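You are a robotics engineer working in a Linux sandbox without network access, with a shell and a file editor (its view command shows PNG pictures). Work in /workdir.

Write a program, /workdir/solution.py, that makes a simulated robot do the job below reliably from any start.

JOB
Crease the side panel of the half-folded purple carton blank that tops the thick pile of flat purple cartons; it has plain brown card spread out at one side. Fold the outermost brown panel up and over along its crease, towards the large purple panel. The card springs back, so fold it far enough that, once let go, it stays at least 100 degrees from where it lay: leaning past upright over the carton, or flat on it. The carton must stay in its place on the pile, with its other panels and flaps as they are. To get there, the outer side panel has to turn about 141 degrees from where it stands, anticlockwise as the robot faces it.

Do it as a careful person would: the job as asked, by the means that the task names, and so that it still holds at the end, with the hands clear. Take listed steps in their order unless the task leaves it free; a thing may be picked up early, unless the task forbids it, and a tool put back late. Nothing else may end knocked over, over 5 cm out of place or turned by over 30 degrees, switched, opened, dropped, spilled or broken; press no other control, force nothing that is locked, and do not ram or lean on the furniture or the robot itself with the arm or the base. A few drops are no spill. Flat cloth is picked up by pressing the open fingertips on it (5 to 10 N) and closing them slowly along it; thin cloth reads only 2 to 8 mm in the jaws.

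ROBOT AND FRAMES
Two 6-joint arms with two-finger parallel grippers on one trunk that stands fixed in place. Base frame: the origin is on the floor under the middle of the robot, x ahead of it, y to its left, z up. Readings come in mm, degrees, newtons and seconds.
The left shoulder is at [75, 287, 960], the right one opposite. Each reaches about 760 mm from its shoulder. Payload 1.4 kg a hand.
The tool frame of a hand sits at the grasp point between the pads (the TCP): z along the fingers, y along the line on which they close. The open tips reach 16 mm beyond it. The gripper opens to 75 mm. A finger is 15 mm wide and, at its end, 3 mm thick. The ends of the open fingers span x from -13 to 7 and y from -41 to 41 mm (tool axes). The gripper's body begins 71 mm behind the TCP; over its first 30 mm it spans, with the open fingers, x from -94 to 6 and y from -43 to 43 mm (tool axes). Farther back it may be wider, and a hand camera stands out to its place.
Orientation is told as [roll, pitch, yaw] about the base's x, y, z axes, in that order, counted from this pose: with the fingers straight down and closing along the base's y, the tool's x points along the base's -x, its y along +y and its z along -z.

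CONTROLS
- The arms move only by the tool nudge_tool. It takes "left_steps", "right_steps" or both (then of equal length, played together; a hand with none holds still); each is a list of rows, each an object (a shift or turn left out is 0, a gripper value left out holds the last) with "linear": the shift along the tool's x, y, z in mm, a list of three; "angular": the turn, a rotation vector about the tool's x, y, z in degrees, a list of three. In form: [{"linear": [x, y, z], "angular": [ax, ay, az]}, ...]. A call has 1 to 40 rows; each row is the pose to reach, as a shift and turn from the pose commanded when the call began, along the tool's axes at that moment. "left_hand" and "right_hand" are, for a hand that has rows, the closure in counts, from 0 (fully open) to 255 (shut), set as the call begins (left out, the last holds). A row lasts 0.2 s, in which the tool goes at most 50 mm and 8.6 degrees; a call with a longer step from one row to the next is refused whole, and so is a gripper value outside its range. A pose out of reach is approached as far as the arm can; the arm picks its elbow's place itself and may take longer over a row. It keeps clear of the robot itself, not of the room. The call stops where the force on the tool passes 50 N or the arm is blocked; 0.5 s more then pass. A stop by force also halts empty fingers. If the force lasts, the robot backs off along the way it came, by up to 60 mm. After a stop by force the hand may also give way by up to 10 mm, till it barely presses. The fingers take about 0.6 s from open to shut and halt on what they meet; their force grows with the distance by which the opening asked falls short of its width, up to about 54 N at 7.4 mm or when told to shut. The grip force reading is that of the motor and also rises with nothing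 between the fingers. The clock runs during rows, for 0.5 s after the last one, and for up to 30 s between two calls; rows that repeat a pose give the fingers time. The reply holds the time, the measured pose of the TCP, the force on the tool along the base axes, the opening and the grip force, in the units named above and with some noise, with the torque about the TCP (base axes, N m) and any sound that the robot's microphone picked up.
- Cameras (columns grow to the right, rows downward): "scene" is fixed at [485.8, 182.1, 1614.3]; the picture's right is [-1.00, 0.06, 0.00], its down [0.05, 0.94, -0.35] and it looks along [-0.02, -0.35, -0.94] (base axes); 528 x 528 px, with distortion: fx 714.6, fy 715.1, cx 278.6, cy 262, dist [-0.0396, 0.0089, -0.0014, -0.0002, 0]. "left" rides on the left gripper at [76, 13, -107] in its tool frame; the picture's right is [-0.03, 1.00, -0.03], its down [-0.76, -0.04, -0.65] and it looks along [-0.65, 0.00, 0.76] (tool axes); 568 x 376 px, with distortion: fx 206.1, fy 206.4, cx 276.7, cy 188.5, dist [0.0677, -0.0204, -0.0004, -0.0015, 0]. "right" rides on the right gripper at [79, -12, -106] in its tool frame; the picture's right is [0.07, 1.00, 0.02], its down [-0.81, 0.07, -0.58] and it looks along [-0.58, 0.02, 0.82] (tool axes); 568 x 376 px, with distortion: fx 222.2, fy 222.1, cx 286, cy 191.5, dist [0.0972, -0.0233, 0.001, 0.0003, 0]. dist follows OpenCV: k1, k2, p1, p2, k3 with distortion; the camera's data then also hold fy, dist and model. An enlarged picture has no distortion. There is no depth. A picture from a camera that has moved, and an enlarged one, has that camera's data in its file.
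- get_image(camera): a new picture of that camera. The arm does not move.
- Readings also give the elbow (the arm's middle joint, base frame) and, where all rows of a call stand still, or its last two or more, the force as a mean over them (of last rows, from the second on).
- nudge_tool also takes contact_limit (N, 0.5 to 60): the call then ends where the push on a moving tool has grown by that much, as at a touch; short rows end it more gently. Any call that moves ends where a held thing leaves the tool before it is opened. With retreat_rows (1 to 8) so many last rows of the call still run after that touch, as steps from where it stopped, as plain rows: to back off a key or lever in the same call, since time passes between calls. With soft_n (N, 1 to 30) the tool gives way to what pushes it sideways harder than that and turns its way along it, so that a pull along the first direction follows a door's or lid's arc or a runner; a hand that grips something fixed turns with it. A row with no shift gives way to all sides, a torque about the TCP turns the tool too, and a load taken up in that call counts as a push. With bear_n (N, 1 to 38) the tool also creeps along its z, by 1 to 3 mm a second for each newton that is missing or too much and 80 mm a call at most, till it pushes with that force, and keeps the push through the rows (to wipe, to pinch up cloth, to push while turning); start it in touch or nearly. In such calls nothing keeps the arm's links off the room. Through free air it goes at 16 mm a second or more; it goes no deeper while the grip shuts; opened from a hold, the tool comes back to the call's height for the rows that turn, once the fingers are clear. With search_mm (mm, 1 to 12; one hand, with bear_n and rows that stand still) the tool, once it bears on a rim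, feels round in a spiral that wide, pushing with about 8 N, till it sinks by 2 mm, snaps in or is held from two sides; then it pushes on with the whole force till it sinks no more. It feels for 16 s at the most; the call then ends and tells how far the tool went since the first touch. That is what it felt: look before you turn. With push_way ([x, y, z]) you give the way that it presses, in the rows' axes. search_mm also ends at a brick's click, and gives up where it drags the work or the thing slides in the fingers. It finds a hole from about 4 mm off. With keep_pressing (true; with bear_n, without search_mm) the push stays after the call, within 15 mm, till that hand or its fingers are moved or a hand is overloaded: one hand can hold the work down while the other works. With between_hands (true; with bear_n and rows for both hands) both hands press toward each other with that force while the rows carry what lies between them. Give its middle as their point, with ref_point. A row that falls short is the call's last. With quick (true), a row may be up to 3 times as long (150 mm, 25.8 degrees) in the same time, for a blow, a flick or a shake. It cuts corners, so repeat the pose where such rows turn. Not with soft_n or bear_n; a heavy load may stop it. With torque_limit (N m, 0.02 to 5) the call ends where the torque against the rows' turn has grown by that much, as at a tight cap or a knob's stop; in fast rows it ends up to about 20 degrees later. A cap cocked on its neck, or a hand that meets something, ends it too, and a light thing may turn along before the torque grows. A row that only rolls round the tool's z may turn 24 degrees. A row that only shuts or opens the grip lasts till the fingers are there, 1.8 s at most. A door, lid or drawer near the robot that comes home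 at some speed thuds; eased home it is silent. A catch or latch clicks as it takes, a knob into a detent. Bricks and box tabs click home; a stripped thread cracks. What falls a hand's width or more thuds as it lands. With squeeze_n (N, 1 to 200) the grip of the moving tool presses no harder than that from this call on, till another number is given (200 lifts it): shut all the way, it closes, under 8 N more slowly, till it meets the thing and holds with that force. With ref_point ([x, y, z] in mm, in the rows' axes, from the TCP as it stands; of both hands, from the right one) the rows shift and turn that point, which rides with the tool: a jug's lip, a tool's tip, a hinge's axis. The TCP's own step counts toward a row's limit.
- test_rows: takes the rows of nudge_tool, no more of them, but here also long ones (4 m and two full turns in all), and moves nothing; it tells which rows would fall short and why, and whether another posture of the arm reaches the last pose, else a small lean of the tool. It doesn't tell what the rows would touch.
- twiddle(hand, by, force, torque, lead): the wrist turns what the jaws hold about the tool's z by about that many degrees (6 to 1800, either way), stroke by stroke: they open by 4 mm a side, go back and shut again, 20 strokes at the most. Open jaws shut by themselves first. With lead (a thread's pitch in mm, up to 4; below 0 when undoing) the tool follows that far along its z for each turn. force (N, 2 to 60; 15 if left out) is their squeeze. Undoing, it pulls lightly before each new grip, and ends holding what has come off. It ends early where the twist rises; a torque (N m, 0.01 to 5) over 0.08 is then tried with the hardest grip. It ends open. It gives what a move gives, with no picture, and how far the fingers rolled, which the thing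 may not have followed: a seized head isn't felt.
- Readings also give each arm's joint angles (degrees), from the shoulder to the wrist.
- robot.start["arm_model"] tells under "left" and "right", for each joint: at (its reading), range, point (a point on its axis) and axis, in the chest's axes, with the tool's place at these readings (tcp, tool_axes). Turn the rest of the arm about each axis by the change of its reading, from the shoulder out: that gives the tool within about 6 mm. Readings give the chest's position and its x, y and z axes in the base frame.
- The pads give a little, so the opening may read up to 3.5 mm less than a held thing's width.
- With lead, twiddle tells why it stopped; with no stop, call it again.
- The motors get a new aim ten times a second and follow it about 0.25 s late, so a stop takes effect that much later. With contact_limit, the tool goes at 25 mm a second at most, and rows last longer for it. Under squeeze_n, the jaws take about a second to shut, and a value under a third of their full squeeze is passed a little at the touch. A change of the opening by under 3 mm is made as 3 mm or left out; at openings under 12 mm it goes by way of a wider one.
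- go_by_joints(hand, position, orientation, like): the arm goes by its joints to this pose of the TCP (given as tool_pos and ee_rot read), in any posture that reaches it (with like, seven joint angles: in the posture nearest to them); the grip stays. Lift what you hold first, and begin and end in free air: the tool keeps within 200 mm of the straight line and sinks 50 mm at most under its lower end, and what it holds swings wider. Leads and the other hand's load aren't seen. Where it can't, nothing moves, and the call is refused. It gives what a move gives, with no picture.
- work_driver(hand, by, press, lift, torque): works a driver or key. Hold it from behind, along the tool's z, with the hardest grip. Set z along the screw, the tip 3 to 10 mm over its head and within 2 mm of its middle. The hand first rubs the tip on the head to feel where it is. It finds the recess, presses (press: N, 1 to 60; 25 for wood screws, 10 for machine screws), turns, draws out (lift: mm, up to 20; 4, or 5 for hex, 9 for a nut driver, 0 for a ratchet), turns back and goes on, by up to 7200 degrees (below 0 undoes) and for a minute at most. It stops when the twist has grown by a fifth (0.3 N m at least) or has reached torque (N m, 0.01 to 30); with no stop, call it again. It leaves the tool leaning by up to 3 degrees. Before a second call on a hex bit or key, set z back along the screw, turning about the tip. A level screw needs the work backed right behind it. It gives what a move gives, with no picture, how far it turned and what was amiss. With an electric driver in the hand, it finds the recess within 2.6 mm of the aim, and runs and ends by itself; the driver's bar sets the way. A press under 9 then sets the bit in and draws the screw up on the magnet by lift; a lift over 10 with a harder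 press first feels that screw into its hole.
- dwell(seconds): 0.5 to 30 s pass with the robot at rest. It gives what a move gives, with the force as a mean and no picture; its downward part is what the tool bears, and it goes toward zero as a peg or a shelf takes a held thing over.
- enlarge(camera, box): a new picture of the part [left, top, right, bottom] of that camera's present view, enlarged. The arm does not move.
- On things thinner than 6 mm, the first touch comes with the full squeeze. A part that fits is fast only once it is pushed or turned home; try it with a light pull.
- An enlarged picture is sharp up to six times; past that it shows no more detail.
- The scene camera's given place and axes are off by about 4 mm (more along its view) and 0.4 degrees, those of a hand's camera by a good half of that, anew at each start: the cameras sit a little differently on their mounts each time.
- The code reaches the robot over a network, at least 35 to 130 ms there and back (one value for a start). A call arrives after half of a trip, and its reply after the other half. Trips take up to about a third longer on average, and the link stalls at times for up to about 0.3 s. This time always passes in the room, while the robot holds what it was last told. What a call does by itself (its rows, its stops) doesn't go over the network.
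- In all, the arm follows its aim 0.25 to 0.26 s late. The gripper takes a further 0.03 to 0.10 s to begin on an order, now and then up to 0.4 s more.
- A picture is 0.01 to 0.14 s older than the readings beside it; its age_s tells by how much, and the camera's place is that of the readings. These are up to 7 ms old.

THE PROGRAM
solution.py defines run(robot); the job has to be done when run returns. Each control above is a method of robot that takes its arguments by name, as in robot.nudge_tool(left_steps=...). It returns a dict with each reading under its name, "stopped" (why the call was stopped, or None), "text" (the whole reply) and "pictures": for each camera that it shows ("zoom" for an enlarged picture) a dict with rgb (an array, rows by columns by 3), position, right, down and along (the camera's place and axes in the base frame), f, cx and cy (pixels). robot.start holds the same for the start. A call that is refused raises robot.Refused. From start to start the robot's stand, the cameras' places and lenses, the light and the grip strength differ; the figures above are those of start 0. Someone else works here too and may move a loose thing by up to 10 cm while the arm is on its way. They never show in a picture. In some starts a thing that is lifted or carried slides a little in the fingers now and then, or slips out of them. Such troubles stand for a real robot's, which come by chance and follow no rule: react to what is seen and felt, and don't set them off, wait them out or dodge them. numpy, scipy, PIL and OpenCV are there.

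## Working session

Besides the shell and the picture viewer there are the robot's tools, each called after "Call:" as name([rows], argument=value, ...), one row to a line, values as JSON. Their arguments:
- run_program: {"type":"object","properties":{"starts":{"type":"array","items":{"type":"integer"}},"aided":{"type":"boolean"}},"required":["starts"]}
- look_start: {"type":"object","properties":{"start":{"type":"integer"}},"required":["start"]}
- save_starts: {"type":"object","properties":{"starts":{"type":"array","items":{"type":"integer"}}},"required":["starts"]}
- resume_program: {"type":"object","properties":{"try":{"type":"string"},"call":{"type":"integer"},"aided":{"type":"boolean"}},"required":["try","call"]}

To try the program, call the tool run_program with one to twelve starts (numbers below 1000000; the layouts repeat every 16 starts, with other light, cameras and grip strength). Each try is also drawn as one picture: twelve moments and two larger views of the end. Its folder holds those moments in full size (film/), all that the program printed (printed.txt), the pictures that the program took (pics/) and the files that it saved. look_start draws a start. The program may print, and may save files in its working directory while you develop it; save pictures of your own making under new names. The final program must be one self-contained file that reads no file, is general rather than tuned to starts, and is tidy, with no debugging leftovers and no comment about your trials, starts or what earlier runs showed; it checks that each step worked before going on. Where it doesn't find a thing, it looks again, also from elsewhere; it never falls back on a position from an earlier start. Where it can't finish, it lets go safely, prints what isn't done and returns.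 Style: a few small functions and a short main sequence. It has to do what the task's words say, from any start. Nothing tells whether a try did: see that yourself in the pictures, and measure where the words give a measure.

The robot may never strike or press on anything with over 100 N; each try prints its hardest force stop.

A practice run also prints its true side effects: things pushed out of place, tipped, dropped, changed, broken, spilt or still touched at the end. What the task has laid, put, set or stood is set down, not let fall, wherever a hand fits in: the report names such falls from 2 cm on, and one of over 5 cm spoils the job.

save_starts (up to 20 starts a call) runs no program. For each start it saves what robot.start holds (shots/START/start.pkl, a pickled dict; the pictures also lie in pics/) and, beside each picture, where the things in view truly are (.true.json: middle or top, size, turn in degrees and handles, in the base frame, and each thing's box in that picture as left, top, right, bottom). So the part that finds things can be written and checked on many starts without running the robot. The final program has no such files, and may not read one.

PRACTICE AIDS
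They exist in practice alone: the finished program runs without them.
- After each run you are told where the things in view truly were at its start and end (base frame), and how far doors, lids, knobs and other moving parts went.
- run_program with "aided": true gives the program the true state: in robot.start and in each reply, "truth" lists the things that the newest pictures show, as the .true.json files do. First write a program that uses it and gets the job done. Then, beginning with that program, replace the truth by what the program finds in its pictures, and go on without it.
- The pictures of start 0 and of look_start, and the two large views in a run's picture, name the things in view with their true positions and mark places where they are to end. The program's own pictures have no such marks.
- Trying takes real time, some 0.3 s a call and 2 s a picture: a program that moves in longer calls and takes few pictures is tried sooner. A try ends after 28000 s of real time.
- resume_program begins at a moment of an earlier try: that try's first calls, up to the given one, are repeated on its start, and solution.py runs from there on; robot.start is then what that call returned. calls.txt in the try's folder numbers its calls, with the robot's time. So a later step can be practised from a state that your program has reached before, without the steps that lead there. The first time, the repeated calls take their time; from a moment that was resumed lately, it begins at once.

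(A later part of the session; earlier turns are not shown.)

Call:
run_program(starts=[300,301,302,303,304,305,306,307])

```text
start 300: the program ran to its end; ended at 73 s after 29 calls; force stops 0; side effects: none; picture: runs/028_start300/film.png
truly, at the start (base frame, mm): outer side panel middle [648.0, -46.0, 797.0], turned to -0.5 degrees (shut 0.0, open 180.0); tuck flap middle [526.0, 227.0, 798.0], turned to -0.0 degrees (shut 0.0, open 90.0); lid panel middle [585.0, 221.0, 798.0], turned to 0.4 degrees (shut 0.0, open -90.0); outer dust flap middle [577.0, -39.0, 797.0], turned to -0.0 degrees (shut 0.0, open 90.0); carton blank middle [666.0, 117.0, 798.0], turned -96.0 degrees; glue tab middle [663.0, 88.0, 798.0], turned to -0.0 degrees (shut 0.0, open 90.0); glued carton middle [642.0, 168.0, 796.0], turned -96.0 degrees; front panel middle [677.0, 210.0, 798.0], turned to 180.0 degrees (shut 180.0, open 0.0); glued carton middle [643.0, 173.0, 794.0], turned -97.0 degrees; glued carton middle [636.0, 177.0, 763.0], turned -134.0 degrees; glued carton middle [645.0, 169.0, 791.0], turned -96.0 degrees; glued carton middle [639.0, 186.0, 761.0], turned -137.0 degrees; glued carton middle [647.0, 178.0, 789.0], turned -97.0 degrees; glued carton middle [648.0, 181.0, 784.0], turned -97.0 degrees; glued carton middle [650.0, 170.0, 787.0], turned -95.0 degrees; glued carton middle [653.0, 184.0, 779.0], turned -97.0 degrees
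truly, at the end (base frame, mm): outer side panel middle [656.0, 25.0, 838.0], turned to 121.5 degrees (shut 0.0, open 180.0); tuck flap middle [524.0, 228.0, 799.0], turned to 0.0 degrees (shut 0.0, open 90.0); tuck flap middle [626.0, -426.0, 860.0], turned to 0.0 degrees (shut 0.0, open 90.0); tuck flap middle [627.0, -424.0, 859.0], turned to 0.0 degrees (shut 0.0, open 90.0); lid panel middle [584.0, 222.0, 798.0], turned to 0.1 degrees (shut 0.0, open -90.0); lid panel middle [686.0, -425.0, 861.0], turned to 0.5 degrees (shut 0.0, open -90.0); lid panel middle [687.0, -423.0, 860.0], turned to 0.2 degrees (shut 0.0, open -90.0); rag middle [644.0, -306.0, 760.0], its own corners [[596.0, -283.0, 760.0], [609.0, -362.0, 760.0], [700.0, -331.0, 760.0], [680.0, -266.0, 760.0]], 100% lying open; rag middle [681.0, -320.0, 763.0], its own corners [[638.0, -272.0, 761.0], [612.0, -359.0, 761.0], [765.0, -367.0, 760.0], [752.0, -264.0, 775.0]], 100% lying open; front panel middle [676.0, 211.0, 798.0], turned to 180.0 degrees (shut 180.0, open 0.0); glued carton middle [641.0, 169.0, 796.0], turned -96.0 degrees; glued carton middle [643.0, 174.0, 794.0], turned -97.0 degrees; glued carton middle [647.0, 178.0, 789.0], turned -97.0 degrees; glued carton middle [645.0, 170.0, 791.0], turned -96.0 degrees; outer dust flap middle [584.0, 34.0, 839.0], turned to -0.0 degrees (shut 0.0, open 90.0); glued carton middle [648.0, 181.0, 784.0], turned -97.0 degrees
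truly, parts that move: outer side panel turns from 0 (shut) to 180 (open) degrees: -0.5 at the start, -0.9 to 180.1 on the way, 121.5 at the end; tuck flap turns from 0 (shut) to 90 (open) degrees: -0 at the start, -0 to -0 on the way, 0 at the end; lid panel turns from 0 (shut) to -90 (open) degrees: 0.4 at the start, 0.1 to 0.4 on the way, 0.1 at the end; outer dust flap turns from 0 (shut) to 90 (open) degrees: -0 at the start, -0 to -0 on the way, -0 at the end; glue tab turns from 0 (shut) to 90 (open) degrees: -0 at the start, -0.2 to -0 on the way, -0.2 at the end; front panel turns from 180 (shut) to 0 (open) degrees: 180 at the start, 180 to 180.1 on the way, 180 at the end; tuck flap turns from 0 (shut) to 90 (open) degrees: -0 at the start, -0 to -0 on the way, -0 at the end; tuck flap turns from 0 (shut) to 90 (open) degrees: 0 at the start, 0 to 0 on the way, 0 at the end
Folded: the panel stays at 120 degrees.

start 301: the program ran to its end; ended at 72 s after 29 calls; force stops 0; side effects: none; picture: runs/028_start301/film.png
truly, at the start (base frame, mm): outer side panel middle [690.0, -31.0, 797.0], turned to -0.5 degrees (shut 0.0, open 180.0); tuck flap middle [543.0, 230.0, 798.0], turned to -0.0 degrees (shut 0.0, open 90.0); outer dust flap middle [618.0, -30.0, 797.0], turned to -0.0 degrees (shut 0.0, open 90.0); lid panel middle [602.0, 229.0, 798.0], turned to 0.4 degrees (shut 0.0, open -90.0)
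truly, at the end (base frame, mm): outer side panel middle [690.0, 42.0, 839.0], turned to 121.5 degrees (shut 0.0, open 180.0); tuck flap middle [540.0, 231.0, 798.0], turned to 0.0 degrees (shut 0.0, open 90.0); tuck flap middle [634.0, -441.0, 860.0], turned to 0.0 degrees (shut 0.0, open 90.0); tuck flap middle [635.0, -439.0, 859.0], turned to 0.0 degrees (shut 0.0, open 90.0); lid panel middle [600.0, 230.0, 798.0], turned to 0.1 degrees (shut 0.0, open -90.0); lid panel middle [693.0, -449.0, 861.0], turned to 0.5 degrees (shut 0.0, open -90.0); lid panel middle [694.0, -447.0, 859.0], turned to 0.2 degrees (shut 0.0, open -90.0); front panel middle [693.0, 229.0, 798.0], turned to 180.0 degrees (shut 180.0, open 0.0); rag middle [710.0, -289.0, 760.0], its own corners [[659.0, -272.0, 760.0], [680.0, -349.0, 760.0], [768.0, -309.0, 760.0], [742.0, -247.0, 760.0]], 100% lying open; outer dust flap middle [690.0, -614.0, 862.0], turned to 0.0 degrees (shut 0.0, open 90.0); glued carton middle [663.0, 182.0, 796.0], turned -91.0 degrees; glued carton middle [664.0, 188.0, 794.0], turned -92.0 degrees; outer dust flap middle [618.0, 43.0, 839.0], turned to -0.0 degrees (shut 0.0, open 90.0); glued carton middle [668.0, 193.0, 789.0], turned -92.0 degrees; glued carton middle [667.0, 184.0, 791.0], turned -91.0 degrees; glued carton middle [669.0, 196.0, 784.0], turned -92.0 degrees
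truly, parts that move: outer side panel turns from 0 (shut) to 180 (open) degrees: -0.5 at the start, -0.9 to 180.1 on the way, 121.5 at the end; tuck flap turns from 0 (shut) to 90 (open) degrees: -0 at the start, -0 to -0 on the way, 0 at the end; outer dust flap turns from 0 (shut) to 90 (open) degrees: -0 at the start, -0 to -0 on the way, -0 at the end; lid panel turns from 0 (shut) to -90 (open) degrees: 0.4 at the start, 0.1 to 0.4 on the way, 0.1 at the end; front panel turns from 180 (shut) to 0 (open) degrees: 180 at the start, 180 to 180.1 on the way, 180 at the end; tuck flap turns from 0 (shut) to 90 (open) degrees: -0 at the start, -0 to -0 on the way, -0 at the end; tuck flap turns from 0 (shut) to 90 (open) degrees: 0 at the start, 0 to 0 on the way, 0 at the end; tuck flap turns from 0 (shut) to 90 (open) degrees: 0 at the start, 0 to 0 on the way, 0 at the end
Folded: the panel stays at 119 degrees.

start 302: the program ran to its end; ended at 72 s after 29 calls; force stops 0; side effects: none; picture: runs/028_start302/film.png
truly, at the start (base frame, mm): outer side panel middle [652.0, 34.0, 799.0], turned to -0.5 degrees (shut 0.0, open 180.0); tuck flap middle [499.0, 292.0, 800.0], turned to -0.0 degrees (shut 0.0, open 90.0); lid panel middle [559.0, 293.0, 800.0], turned to 0.4 degrees (shut 0.0, open -90.0); outer dust flap middle [580.0, 34.0, 799.0], turned to -0.0 degrees (shut 0.0, open 90.0); carton blank middle [652.0, 198.0, 800.0], turned -90.0 degrees; front panel middle [652.0, 292.0, 801.0], turned to 180.0 degrees (shut 180.0, open 0.0); glue tab middle [652.0, 169.0, 801.0], turned to -0.0 degrees (shut 0.0, open 90.0); glued carton middle [622.0, 246.0, 798.0], turned -90.0 degrees; glued carton middle [623.0, 252.0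, 796.0], turned -91.0 degrees; glued carton middle [625.0, 248.0, 793.0], turned -89.0 degrees; glued carton middle [626.0, 257.0, 791.0], turned -91.0 degrees; glued carton middle [627.0, 260.0, 786.0], turned -91.0 degrees; glued carton middle [630.0, 250.0, 789.0], turned -89.0 degrees; tuck flap middle [636.0, -435.0, 863.0], turned to -0.2 degrees (shut 0.0, open 90.0); tuck flap middle [637.0, -433.0, 861.0], turned to 0.1 degrees (shut 0.0, open 90.0); glued carton middle [631.0, 264.0, 782.0], turned -91.0 degrees
truly, at the end (base frame, mm): outer side panel middle [652.0, 105.0, 841.0], turned to 121.5 degrees (shut 0.0, open 180.0); tuck flap middle [500.0, 292.0, 801.0], turned to 0.0 degrees (shut 0.0, open 90.0); lid panel middle [560.0, 292.0, 801.0], turned to 0.1 degrees (shut 0.0, open -90.0); tuck flap middle [636.0, -435.0, 863.0], turned to -0.2 degrees (shut 0.0, open 90.0); tuck flap middle [637.0, -433.0, 861.0], turned to 0.1 degrees (shut 0.0, open 90.0); front panel middle [652.0, 292.0, 800.0], turned to 180.0 degrees (shut 180.0, open 0.0); lid panel middle [695.0, -426.0, 863.0], turned to 0.4 degrees (shut 0.0, open -90.0); lid panel middle [696.0, -424.0, 862.0], turned to 0.3 degrees (shut 0.0, open -90.0); glued carton middle [622.0, 246.0, 798.0], turned -90.0 degrees; glued carton middle [623.0, 251.0, 796.0], turned -91.0 degrees; outer dust flap middle [581.0, 105.0, 842.0], turned to -0.0 degrees (shut 0.0, open 90.0); glued carton middle [625.0, 248.0, 793.0], turned -89.0 degrees; glued carton middle [630.0, 250.0, 789.0], turned -89.0 degrees; glued carton middle [635.0, 252.0, 784.0], turned -89.0 degrees; carton blank middle [652.0, 198.0, 800.0], turned -90.0 degrees; glued carton middle [635.0, 266.0, 775.0], turned -91.0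 degrees
truly, parts that move: outer side panel turns from 0 (shut) to 180 (open) degrees: -0.5 at the start, -0.9 to 180.1 on the way, 121.5 at the end; tuck flap turns from 0 (shut) to 90 (open) degrees: -0 at the start, -0 to -0 on the way, -0 at the end; lid panel turns from 0 (shut) to -90 (open) degrees: 0.4 at the start, 0.1 to 0.4 on the way, 0.1 at the end; outer dust flap turns from 0 (shut) to 90 (open) degrees: -0 at the start, -0 to -0 on the way, -0 at the end; front panel turns from 180 (shut) to 0 (open) degrees: 180 at the start, 180 to 180.1 on the way, 180 at the end; glue tab turns from 0 (shut) to 90 (open) degrees: -0 at the start, -0.2 to -0 on the way, -0.2 at the end; tuck flap turns from 0 (shut) to 90 (open) degrees: -0.2 at the start, -0.2 to -0.2 on the way, -0.2 at the end; tuck flap turns from 0 (shut) to 90 (open) degrees: 0.1 at the start, 0.1 to 0.1 on the way, 0.1 at the end
Folded: the panel stays at 120 degrees.

start 303: the program ran to its end; ended at 72 s after 28 calls; force stops 0; side effects: none; picture: runs/028_start303/film.png
truly, at the start (base frame, mm): outer side panel middle [676.0, 31.0, 798.0], turned to -0.5 degrees (shut 0.0, open 180.0); tuck flap middle [515.0, 284.0, 799.0], turned to -0.0 degrees (shut 0.0, open 90.0); lid panel middle [575.0, 286.0, 799.0], turned to 0.4 degrees (shut 0.0, open -90.0); outer dust flap middle [605.0, 28.0, 798.0], turned to -0.0 degrees (shut 0.0, open 90.0); glue tab middle [672.0, 166.0, 799.0], turned to -0.0 degrees (shut 0.0, open 90.0); carton blank middle [671.0, 195.0, 798.0], turned -88.0 degrees; glued carton middle [639.0, 242.0, 797.0], turned -88.0 degrees; glued carton middle [640.0, 248.0, 795.0], turned -89.0 degrees; front panel middle [667.0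, 289.0, 799.0], turned to 180.0 degrees (shut 180.0, open 0.0); glued carton middle [642.0, 244.0, 792.0], turned -87.0 degrees; glued carton middle [643.0, 253.0, 790.0], turned -89.0 degrees; glue tub middle [711.0, -119.0, 795.0], turned -113.0 degrees; glued carton middle [647.0, 246.0, 787.0], turned -87.0 degrees; glued carton middle [644.0, 256.0, 785.0], turned -89.0 degrees; rag middle [683.0, -231.0, 761.0], its own corners [[632.0, -214.0, 761.0], [655.0, -291.0, 761.0], [742.0, -249.0, 761.0], [715.0, -188.0, 761.0]], 100% lying open
truly, at the end (base frame, mm): outer side panel middle [673.0, 102.0, 840.0], turned to 121.5 degrees (shut 0.0, open 180.0); tuck flap middle [515.0, 284.0, 799.0], turned to 0.0 degrees (shut 0.0, open 90.0); lid panel middle [574.0, 286.0, 799.0], turned to 0.1 degrees (shut 0.0, open -90.0); front panel middle [667.0, 289.0, 799.0], turned to 180.0 degrees (shut 180.0, open 0.0); tuck flap middle [668.0, -496.0, 861.0], turned to 0.0 degrees (shut 0.0, open 90.0); glued carton middle [638.0, 242.0, 797.0], turned -88.0 degrees; glued carton middle [639.0, 247.0, 795.0], turned -89.0 degrees; glued carton middle [642.0, 253.0, 790.0], turned -89.0 degrees; outer dust flap middle [601.0, 100.0, 840.0], turned to -0.0 degrees (shut 0.0, open 90.0); glued carton middle [642.0, 244.0, 792.0], turned -87.0 degrees; glued carton middle [643.0, 255.0, 785.0], turned -89.0 degrees; glued carton middle [643.0, 260.0, 776.0], turned -91.0 degrees; glued carton middle [647.0, 246.0, 787.0], turned -87.0 degrees; glued carton middle [647.0, 260.0, 780.0], turned -89.0 degrees; lid panel middle [718.0, -462.0, 860.0], turned to 0.2 degrees (shut 0.0, open -90.0); glued carton middle [652.0, 249.0, 783.0], turned -87.0 degrees
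truly, parts that move: outer side panel turns from 0 (shut) to 180 (open) degrees: -0.5 at the start, -0.9 to 180.1 on the way, 121.5 at the end; tuck flap turns from 0 (shut) to 90 (open) degrees: -0 at the start, -0 to -0 on the way, 0 at the end; lid panel turns from 0 (shut) to -90 (open) degrees: 0.4 at the start, 0.1 to 0.4 on the way, 0.1 at the end; outer dust flap turns from 0 (shut) to 90 (open) degrees: -0 at the start, -0 to -0 on the way, -0 at the end; glue tab turns from 0 (shut) to 90 (open) degrees: -0 at the start, -0.2 to -0 on the way, -0.2 at the end; front panel turns from 180 (shut) to 0 (open) degrees: 180 at the start, 180 to 180 on the way, 180 at the end; tuck flap turns from 0 (shut) to 90 (open) degrees: -0 at the start, -0 to -0 on the way, -0 at the end; lid panel turns from 0 (shut) to -90 (open) degrees: 0.4 at the start, 0.4 to 0.4 on the way, 0.4 at the end
Folded: the panel stays at 120 degrees.

start 304: the program ran to its end; ended at 72 s after 30 calls; force stops 0; side effects: none; picture: runs/028_start304/film.png
truly, at the start (base frame, mm): outer side panel middle [595.0, -93.0, 794.0], turned to -0.5 degrees (shut 0.0, open 180.0); tuck flap middle [463.0, 176.0, 795.0], turned to -0.0 degrees (shut 0.0, open 90.0); lid panel middle [522.0, 172.0, 795.0], turned to 0.4 degrees (shut 0.0, open -90.0); outer dust flap middle [523.0, -88.0, 794.0], turned to -0.0 degrees (shut 0.0, open 90.0); carton blank middle [607.0, 71.0, 795.0], turned -94.0 degrees; glue tab middle [605.0, 41.0, 796.0], turned to -0.0 degrees (shut 0.0, open 90.0); glued carton middle [581.0, 121.0, 793.0], turned -94.0 degrees; front panel middle [615.0, 164.0, 796.0], turned to 180.0 degrees (shut 180.0, open 0.0); glue tub middle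 [621.0, -202.0, 792.0], turned -45.0 degrees; glued carton middle [582.0, 126.0, 791.0], turned -95.0 degrees; glued carton middle [584.0, 122.0, 789.0], turned -94.0 degrees; glued carton middle [586.0, 131.0, 786.0], turned -95.0 degrees; glued carton middle [589.0, 123.0, 784.0], turned -93.0 degrees; glued carton middle [587.0, 134.0, 781.0], turned -95.0 degrees; tuck flap middle [587.0, -455.0, 858.0], turned to 0.0 degrees (shut 0.0, open 90.0); tuck flap middle [589.0, -455.0, 856.0], turned to 0.0 degrees (shut 0.0, open 90.0)
truly, at the end (base frame, mm): outer side panel middle [601.0, -23.0, 836.0], turned to 121.6 degrees (shut 0.0, open 180.0); tuck flap middle [587.0, -455.0, 858.0], turned to 0.0 degrees (shut 0.0, open 90.0); tuck flap middle [589.0, -455.0, 856.0], turned to 0.0 degrees (shut 0.0, open 90.0); tuck flap middle [464.0, 176.0, 796.0], turned to 0.0 degrees (shut 0.0, open 90.0); lid panel middle [523.0, 171.0, 796.0], turned to 0.1 degrees (shut 0.0, open -90.0); rag middle [600.0, -353.0, 757.0], its own corners [[550.0, -332.0, 757.0], [567.0, -410.0, 757.0], [657.0, -376.0, 757.0], [635.0, -312.0, 757.0]], 100% lying open; lid panel middle [635.0, -492.0, 858.0], turned to 0.5 degrees (shut 0.0, open -90.0); lid panel middle [637.0, -491.0, 857.0], turned to 0.2 degrees (shut 0.0, open -90.0); glue tub middle [621.0, -202.0, 792.0], turned -45.0 degrees; rag middle [638.0, -366.0, 760.0], its own corners [[592.0, -320.0, 758.0], [570.0, -407.0, 758.0], [722.0, -410.0, 757.0], [706.0, -308.0, 772.0]], 100% lying open; outer dust flap middle [552.0, -634.0, 860.0], turned to 0.0 degrees (shut 0.0, open 90.0); outer dust flap middle [554.0, -633.0, 858.0], turned to 0.0 degrees (shut 0.0, open 90.0); outer dust flap middle [529.0, -17.0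, 837.0], turned to -0.0 degrees (shut 0.0, open 90.0); front panel middle [615.0, 164.0, 795.0], turned to 180.0 degrees (shut 180.0, open 0.0); glued carton middle [583.0, 126.0, 791.0], turned -95.0 degrees; glued carton middle [582.0, 120.0, 793.0], turned -94.0 degrees
truly, parts that move: outer side panel turns from 0 (shut) to 180 (open) degrees: -0.5 at the start, -0.8 to 180.1 on the way, 121.6 at the end; tuck flap turns from 0 (shut) to 90 (open) degrees: -0 at the start, -0 to -0 on the way, -0 at the end; lid panel turns from 0 (shut) to -90 (open) degrees: 0.4 at the start, 0.1 to 0.4 on the way, 0.1 at the end; outer dust flap turns from 0 (shut) to 90 (open) degrees: -0 at the start, -0 to -0 on the way, -0 at the end; glue tab turns from 0 (shut) to 90 (open) degrees: -0 at the start, -0.2 to -0 on the way, -0.2 at the end; front panel turns from 180 (shut) to 0 (open) degrees: 180 at the start, 180 to 180 on the way, 180 at the end; tuck flap turns from 0 (shut) to 90 (open) degrees: 0 at the start, 0 to 0 on the way, 0 at the end; tuck flap turns from 0 (shut) to 90 (open) degrees: 0 at the start, 0 to 0 on the way, 0 at the end
Folded: the panel stays at 120 degrees.

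start 305: the program ran to its end; ended at 73 s after 28 calls; force stops 0; side effects: none; picture: runs/028_start305/film.png
truly, at the start (base frame, mm): outer side panel middle [700.0, 46.0, 807.0], turned to -0.5 degrees (shut 0.0, open 180.0); tuck flap middle [538.0, 298.0, 808.0], turned to -0.0 degrees (shut 0.0, open 90.0); lid panel middle [598.0, 301.0, 809.0], turned to 0.4 degrees (shut 0.0, open -90.0); outer dust flap middle [629.0, 43.0, 807.0], turned to -0.0 degrees (shut 0.0, open 90.0); carton blank middle [694.0, 210.0, 808.0], turned -88.0 degrees; glued carton middle [643.0, 256.0, 773.0], turned -121.0 degrees; glue tab middle [695.0, 181.0, 809.0], turned to -0.0 degrees (shut 0.0, open 90.0); glued carton middle [643.0, 266.0, 771.0], turned -125.0 degrees; front panel middle [690.0, 304.0, 809.0], turned to 180.0 degrees (shut 180.0, open 0.0); glued carton middle [662.0, 257.0, 806.0], turned -88.0 degrees; glued carton middle [663.0, 263.0, 804.0], turned -88.0 degrees; glued carton middle [665.0, 259.0, 802.0], turned -87.0 degrees; glued carton middle [666.0, 268.0, 799.0], turned -89.0 degrees; glued carton middle [666.0, 271.0, 795.0], turned -88.0 degrees; glued carton middle [670.0, 261.0, 797.0], turned -87.0 degrees; glued carton middle [670.0, 275.0, 790.0], turned -89.0 degrees
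truly, at the end (base frame, mm): outer side panel middle [697.0, 117.0, 849.0], turned to 121.4 degrees (shut 0.0, open 180.0); tuck flap middle [537.0, 298.0, 809.0], turned to 0.0 degrees (shut 0.0, open 90.0); lid panel middle [597.0, 301.0, 809.0], turned to 0.1 degrees (shut 0.0, open -90.0); front panel middle [690.0, 304.0, 808.0], turned to 180.0 degrees (shut 180.0, open 0.0); outer dust flap middle [626.0, 115.0, 850.0], turned to -0.0 degrees (shut 0.0, open 90.0); glued carton middle [662.0, 257.0, 806.0], turned -87.0 degrees; glued carton middle [662.0, 263.0, 804.0], turned -88.0 degrees; glued carton middle [665.0, 268.0, 799.0], turned -89.0 degrees; glued carton middle [643.0, 266.0, 771.0], turned -125.0 degrees; glued carton middle [665.0, 259.0, 802.0], turned -87.0 degrees; glued carton middle [643.0, 256.0, 773.0], turned -121.0 degrees; glued carton middle [666.0, 271.0, 794.0], turned -88.0 degrees; glued carton middle [665.0, 285.0, 783.0], turned -89.0 degrees; glued carton middle [670.0, 261.0, 797.0], turned -87.0 degrees; glued carton middle [670.0, 275.0, 790.0], turned -89.0 degrees; tuck flap middle [740.0, -421.0, 871.0], turned to 0.0 degrees (shut 0.0, open 90.0)
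truly, parts that move: outer side panel turns from 0 (shut) to 180 (open) degrees: -0.5 at the start, -0.9 to 180.1 on the way, 121.4 at the end; tuck flap turns from 0 (shut) to 90 (open) degrees: -0 at the start, -0 to -0 on the way, 0 at the end; lid panel turns from 0 (shut) to -90 (open) degrees: 0.4 at the start, 0.1 to 0.4 on the way, 0.1 at the end; outer dust flap turns from 0 (shut) to 90 (open) degrees: -0 at the start, -0 to -0 on the way, -0 at the end; glue tab turns from 0 (shut) to 90 (open) degrees: -0 at the start, -0.2 to -0 on the way, -0.2 at the end; front panel turns from 180 (shut) to 0 (open) degrees: 180 at the start, 180 to 180 on the way, 180 at the end; tuck flap turns from 0 (shut) to 90 (open) degrees: -0 at the start, -0 to -0 on the way, -0 at the end; tuck flap turns from 0 (shut) to 90 (open) degrees: 0 at the start, 0 to 0 on the way, 0 at the end
Folded: the panel stays at 120 degrees.

start 306: the program ran to its end; ended at 73 s after 29 calls; force stops 0; side effects: none; picture: runs/028_start306/film.png
truly, at the start (base frame, mm): outer side panel middle [686.0, 52.0, 798.0], turned to -0.5 degrees (shut 0.0, open 180.0); tuck flap middle [525.0, 305.0, 798.0], turned to -0.0 degrees (shut 0.0, open 90.0); lid panel middle [585.0, 307.0, 799.0], turned to 0.4 degrees (shut 0.0, open -90.0); outer dust flap middle [615.0, 49.0, 798.0], turned to -0.0 degrees (shut 0.0, open 90.0); glue tab middle [682.0, 187.0, 799.0], turned to -0.0 degrees (shut 0.0, open 90.0); carton blank middle [681.0, 216.0, 798.0], turned -88.0 degrees; glued carton middle [649.0, 263.0, 797.0], turned -88.0 degrees
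truly, at the end (base frame, mm): outer side panel middle [684.0, 124.0, 839.0], turned to 121.6 degrees (shut 0.0, open 180.0); tuck flap middle [524.0, 305.0, 798.0], turned to 0.0 degrees (shut 0.0, open 90.0); lid panel middle [584.0, 308.0, 799.0], turned to 0.1 degrees (shut 0.0, open -90.0); tuck flap middle [724.0, -300.0, 861.0], turned to -0.2 degrees (shut 0.0, open 90.0); front panel middle [676.0, 311.0, 799.0], turned to 180.0 degrees (shut 180.0, open 0.0); tuck flap middle [725.0, -299.0, 860.0], turned to 0.1 degrees (shut 0.0, open 90.0); outer dust flap middle [612.0, 122.0, 840.0], turned to -0.0 degrees (shut 0.0, open 90.0); glued carton middle [648.0, 264.0, 797.0], turned -88.0 degrees; glued carton middle [649.0, 269.0, 794.0], turned -88.0 degrees; glued carton middle [652.0, 274.0, 789.0], turned -89.0 degrees; glued carton middle [651.0, 266.0, 792.0], turned -87.0 degrees; glued carton middle [653.0, 277.0, 785.0], turned -88.0 degrees; glued carton middle [657.0, 267.0, 787.0], turned -87.0 degrees; carton blank middle [680.0, 217.0, 798.0], turned -88.0 degrees; glued carton middle [662.0, 270.0, 782.0], turned -86.0 degrees; glued carton middle [663.0, 285.0, 775.0], turned -89.0 degrees
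truly, parts that move: outer side panel turns from 0 (shut) to 180 (open) degrees: -0.5 at the start, -0.9 to 180.1 on the way, 121.6 at the end; tuck flap turns from 0 (shut) to 90 (open) degrees: -0 at the start, -0 to -0 on the way, 0 at the end; lid panel turns from 0 (shut) to -90 (open) degrees: 0.4 at the start, 0.1 to 0.4 on the way, 0.1 at the end; outer dust flap turns from 0 (shut) to 90 (open) degrees: -0 at the start, -0 to -0 on the way, -0 at the end; glue tab turns from 0 (shut) to 90 (open) degrees: -0 at the start, -0.2 to -0 on the way, -0.2 at the end; front panel turns from 180 (shut) to 0 (open) degrees: 180 at the start, 180 to 180.1 on the way, 180 at the end; tuck flap turns from 0 (shut) to 90 (open) degrees: -0 at the start, -0 to -0 on the way, -0 at the end; tuck flap turns from 0 (shut) to 90 (open) degrees: -0.2 at the start, -0.2 to -0.2 on the way, -0.2 at the end
Folded: the panel stays at 120 degrees.

start 307: the program ran to its end; ended at 72 s after 29 calls; force stops 0; side effects: none; picture: runs/028_start307/film.png
truly, at the start (base frame, mm): outer side panel middle [603.0, -71.0, 789.0], turned to -0.5 degrees (shut 0.0, open 180.0); outer dust flap middle [532.0, -62.0, 789.0], turned to -0.0 degrees (shut 0.0, open 90.0); tuck flap middle [488.0, 206.0, 790.0], turned to -0.0 degrees (shut 0.0, open 90.0); glue tub middle [596.0, -219.0, 786.0], turned -58.0 degrees; lid panel middle [547.0, 198.0, 790.0], turned to 0.4 degrees (shut 0.0, open -90.0); glue tab middle [622.0, 62.0, 790.0], turned to -0.0 degrees (shut 0.0, open 90.0); rag middle [592.0, -326.0, 752.0], its own corners [[543.0, -303.0, 752.0], [556.0, -382.0, 752.0], [647.0, -352.0, 752.0], [628.0, -287.0, 752.0]], 100% lying open; carton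 blank middle [626.0, 92.0, 790.0], turned -98.0 degrees; outer bottom flap middle [670.0, -74.0, 789.0], turned to -0.0 degrees (shut 0.0, open 90.0); glued carton middle [603.0, 143.0, 788.0], turned -98.0 degrees; glued carton middle [604.0, 148.0, 786.0], turned -98.0 degrees; glued carton middle [606.0, 144.0, 783.0], turned -97.0 degrees; front panel middle [639.0, 185.0, 790.0], turned to 180.0 degrees (shut 180.0, open 0.0); glued carton middle [608.0, 153.0, 781.0], turned -99.0 degrees; glued carton middle [602.0, 164.0, 755.0], turned -126.0 degrees; glued carton middle [611.0, 146.0, 778.0], turned -97.0 degrees
truly, at the end (base frame, mm): outer side panel middle [613.0, -1.0, 831.0], turned to 121.5 degrees (shut 0.0, open 180.0); tuck flap middle [514.0, -515.0, 851.0], turned to 0.0 degrees (shut 0.0, open 90.0); tuck flap middle [514.0, -517.0, 852.0], turned to 0.0 degrees (shut 0.0, open 90.0); tuck flap middle [488.0, 205.0, 790.0], turned to 0.0 degrees (shut 0.0, open 90.0); lid panel middle [571.0, -494.0, 851.0], turned to 0.2 degrees (shut 0.0, open -90.0); lid panel middle [570.0, -496.0, 853.0], turned to 0.5 degrees (shut 0.0, open -90.0); lid panel middle [547.0, 197.0, 790.0], turned to 0.1 degrees (shut 0.0, open -90.0); rag middle [592.0, -326.0, 752.0], its own corners [[543.0, -303.0, 752.0], [556.0, -382.0, 752.0], [647.0, -352.0, 752.0], [628.0, -287.0, 752.0]], 100% lying open; glue tub middle [596.0, -219.0, 786.0], turned -58.0 degrees; front panel middle [658.0, -464.0, 851.0], turned to 180.0 degrees (shut 180.0, open 90.0); front panel middle [658.0, -466.0, 853.0], turned to 180.0 degrees (shut 180.0, open 90.0); rag middle [628.0, -341.0, 755.0], its own corners [[585.0, -293.0, 753.0], [559.0, -379.0, 753.0], [711.0, -389.0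, 752.0], [700.0, -286.0, 766.0]], 100% lying open; glued carton middle [641.0, -517.0, 847.0], turned -71.0 degrees; glued carton middle [642.0, -514.0, 842.0], turned -71.0 degrees; glued carton middle [645.0, -518.0, 849.0], turned -71.0 degrees; glued carton middle [644.0, -513.0, 837.0], turned -71.0 degrees
truly, parts that move: outer side panel turns from 0 (shut) to 180 (open) degrees: -0.5 at the start, -0.9 to 180.1 on the way, 121.5 at the end; outer dust flap turns from 0 (shut) to 90 (open) degrees: -0 at the start, -0 to -0 on the way, -0 at the end; tuck flap turns from 0 (shut) to 90 (open) degrees: -0 at the start, -0 to -0 on the way, 0 at the end; lid panel turns from 0 (shut) to -90 (open) degrees: 0.4 at the start, 0.1 to 0.4 on the way, 0.1 at the end; glue tab turns from 0 (shut) to 90 (open) degrees: -0 at the start, -0.2 to -0 on the way, -0.2 at the end; outer bottom flap turns from 0 (shut) to 90 (open) degrees: -0 at the start, -0 to -0 on the way, -0 at the end; front panel turns from 180 (shut) to 0 (open) degrees: 180 at the start, 180 to 180 on the way, 180 at the end; tuck flap turns from 0 (shut) to 90 (open) degrees: 0 at the start, 0 to 0 on the way, 0 at the end
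Folded: the panel stays at 120 degrees.
```

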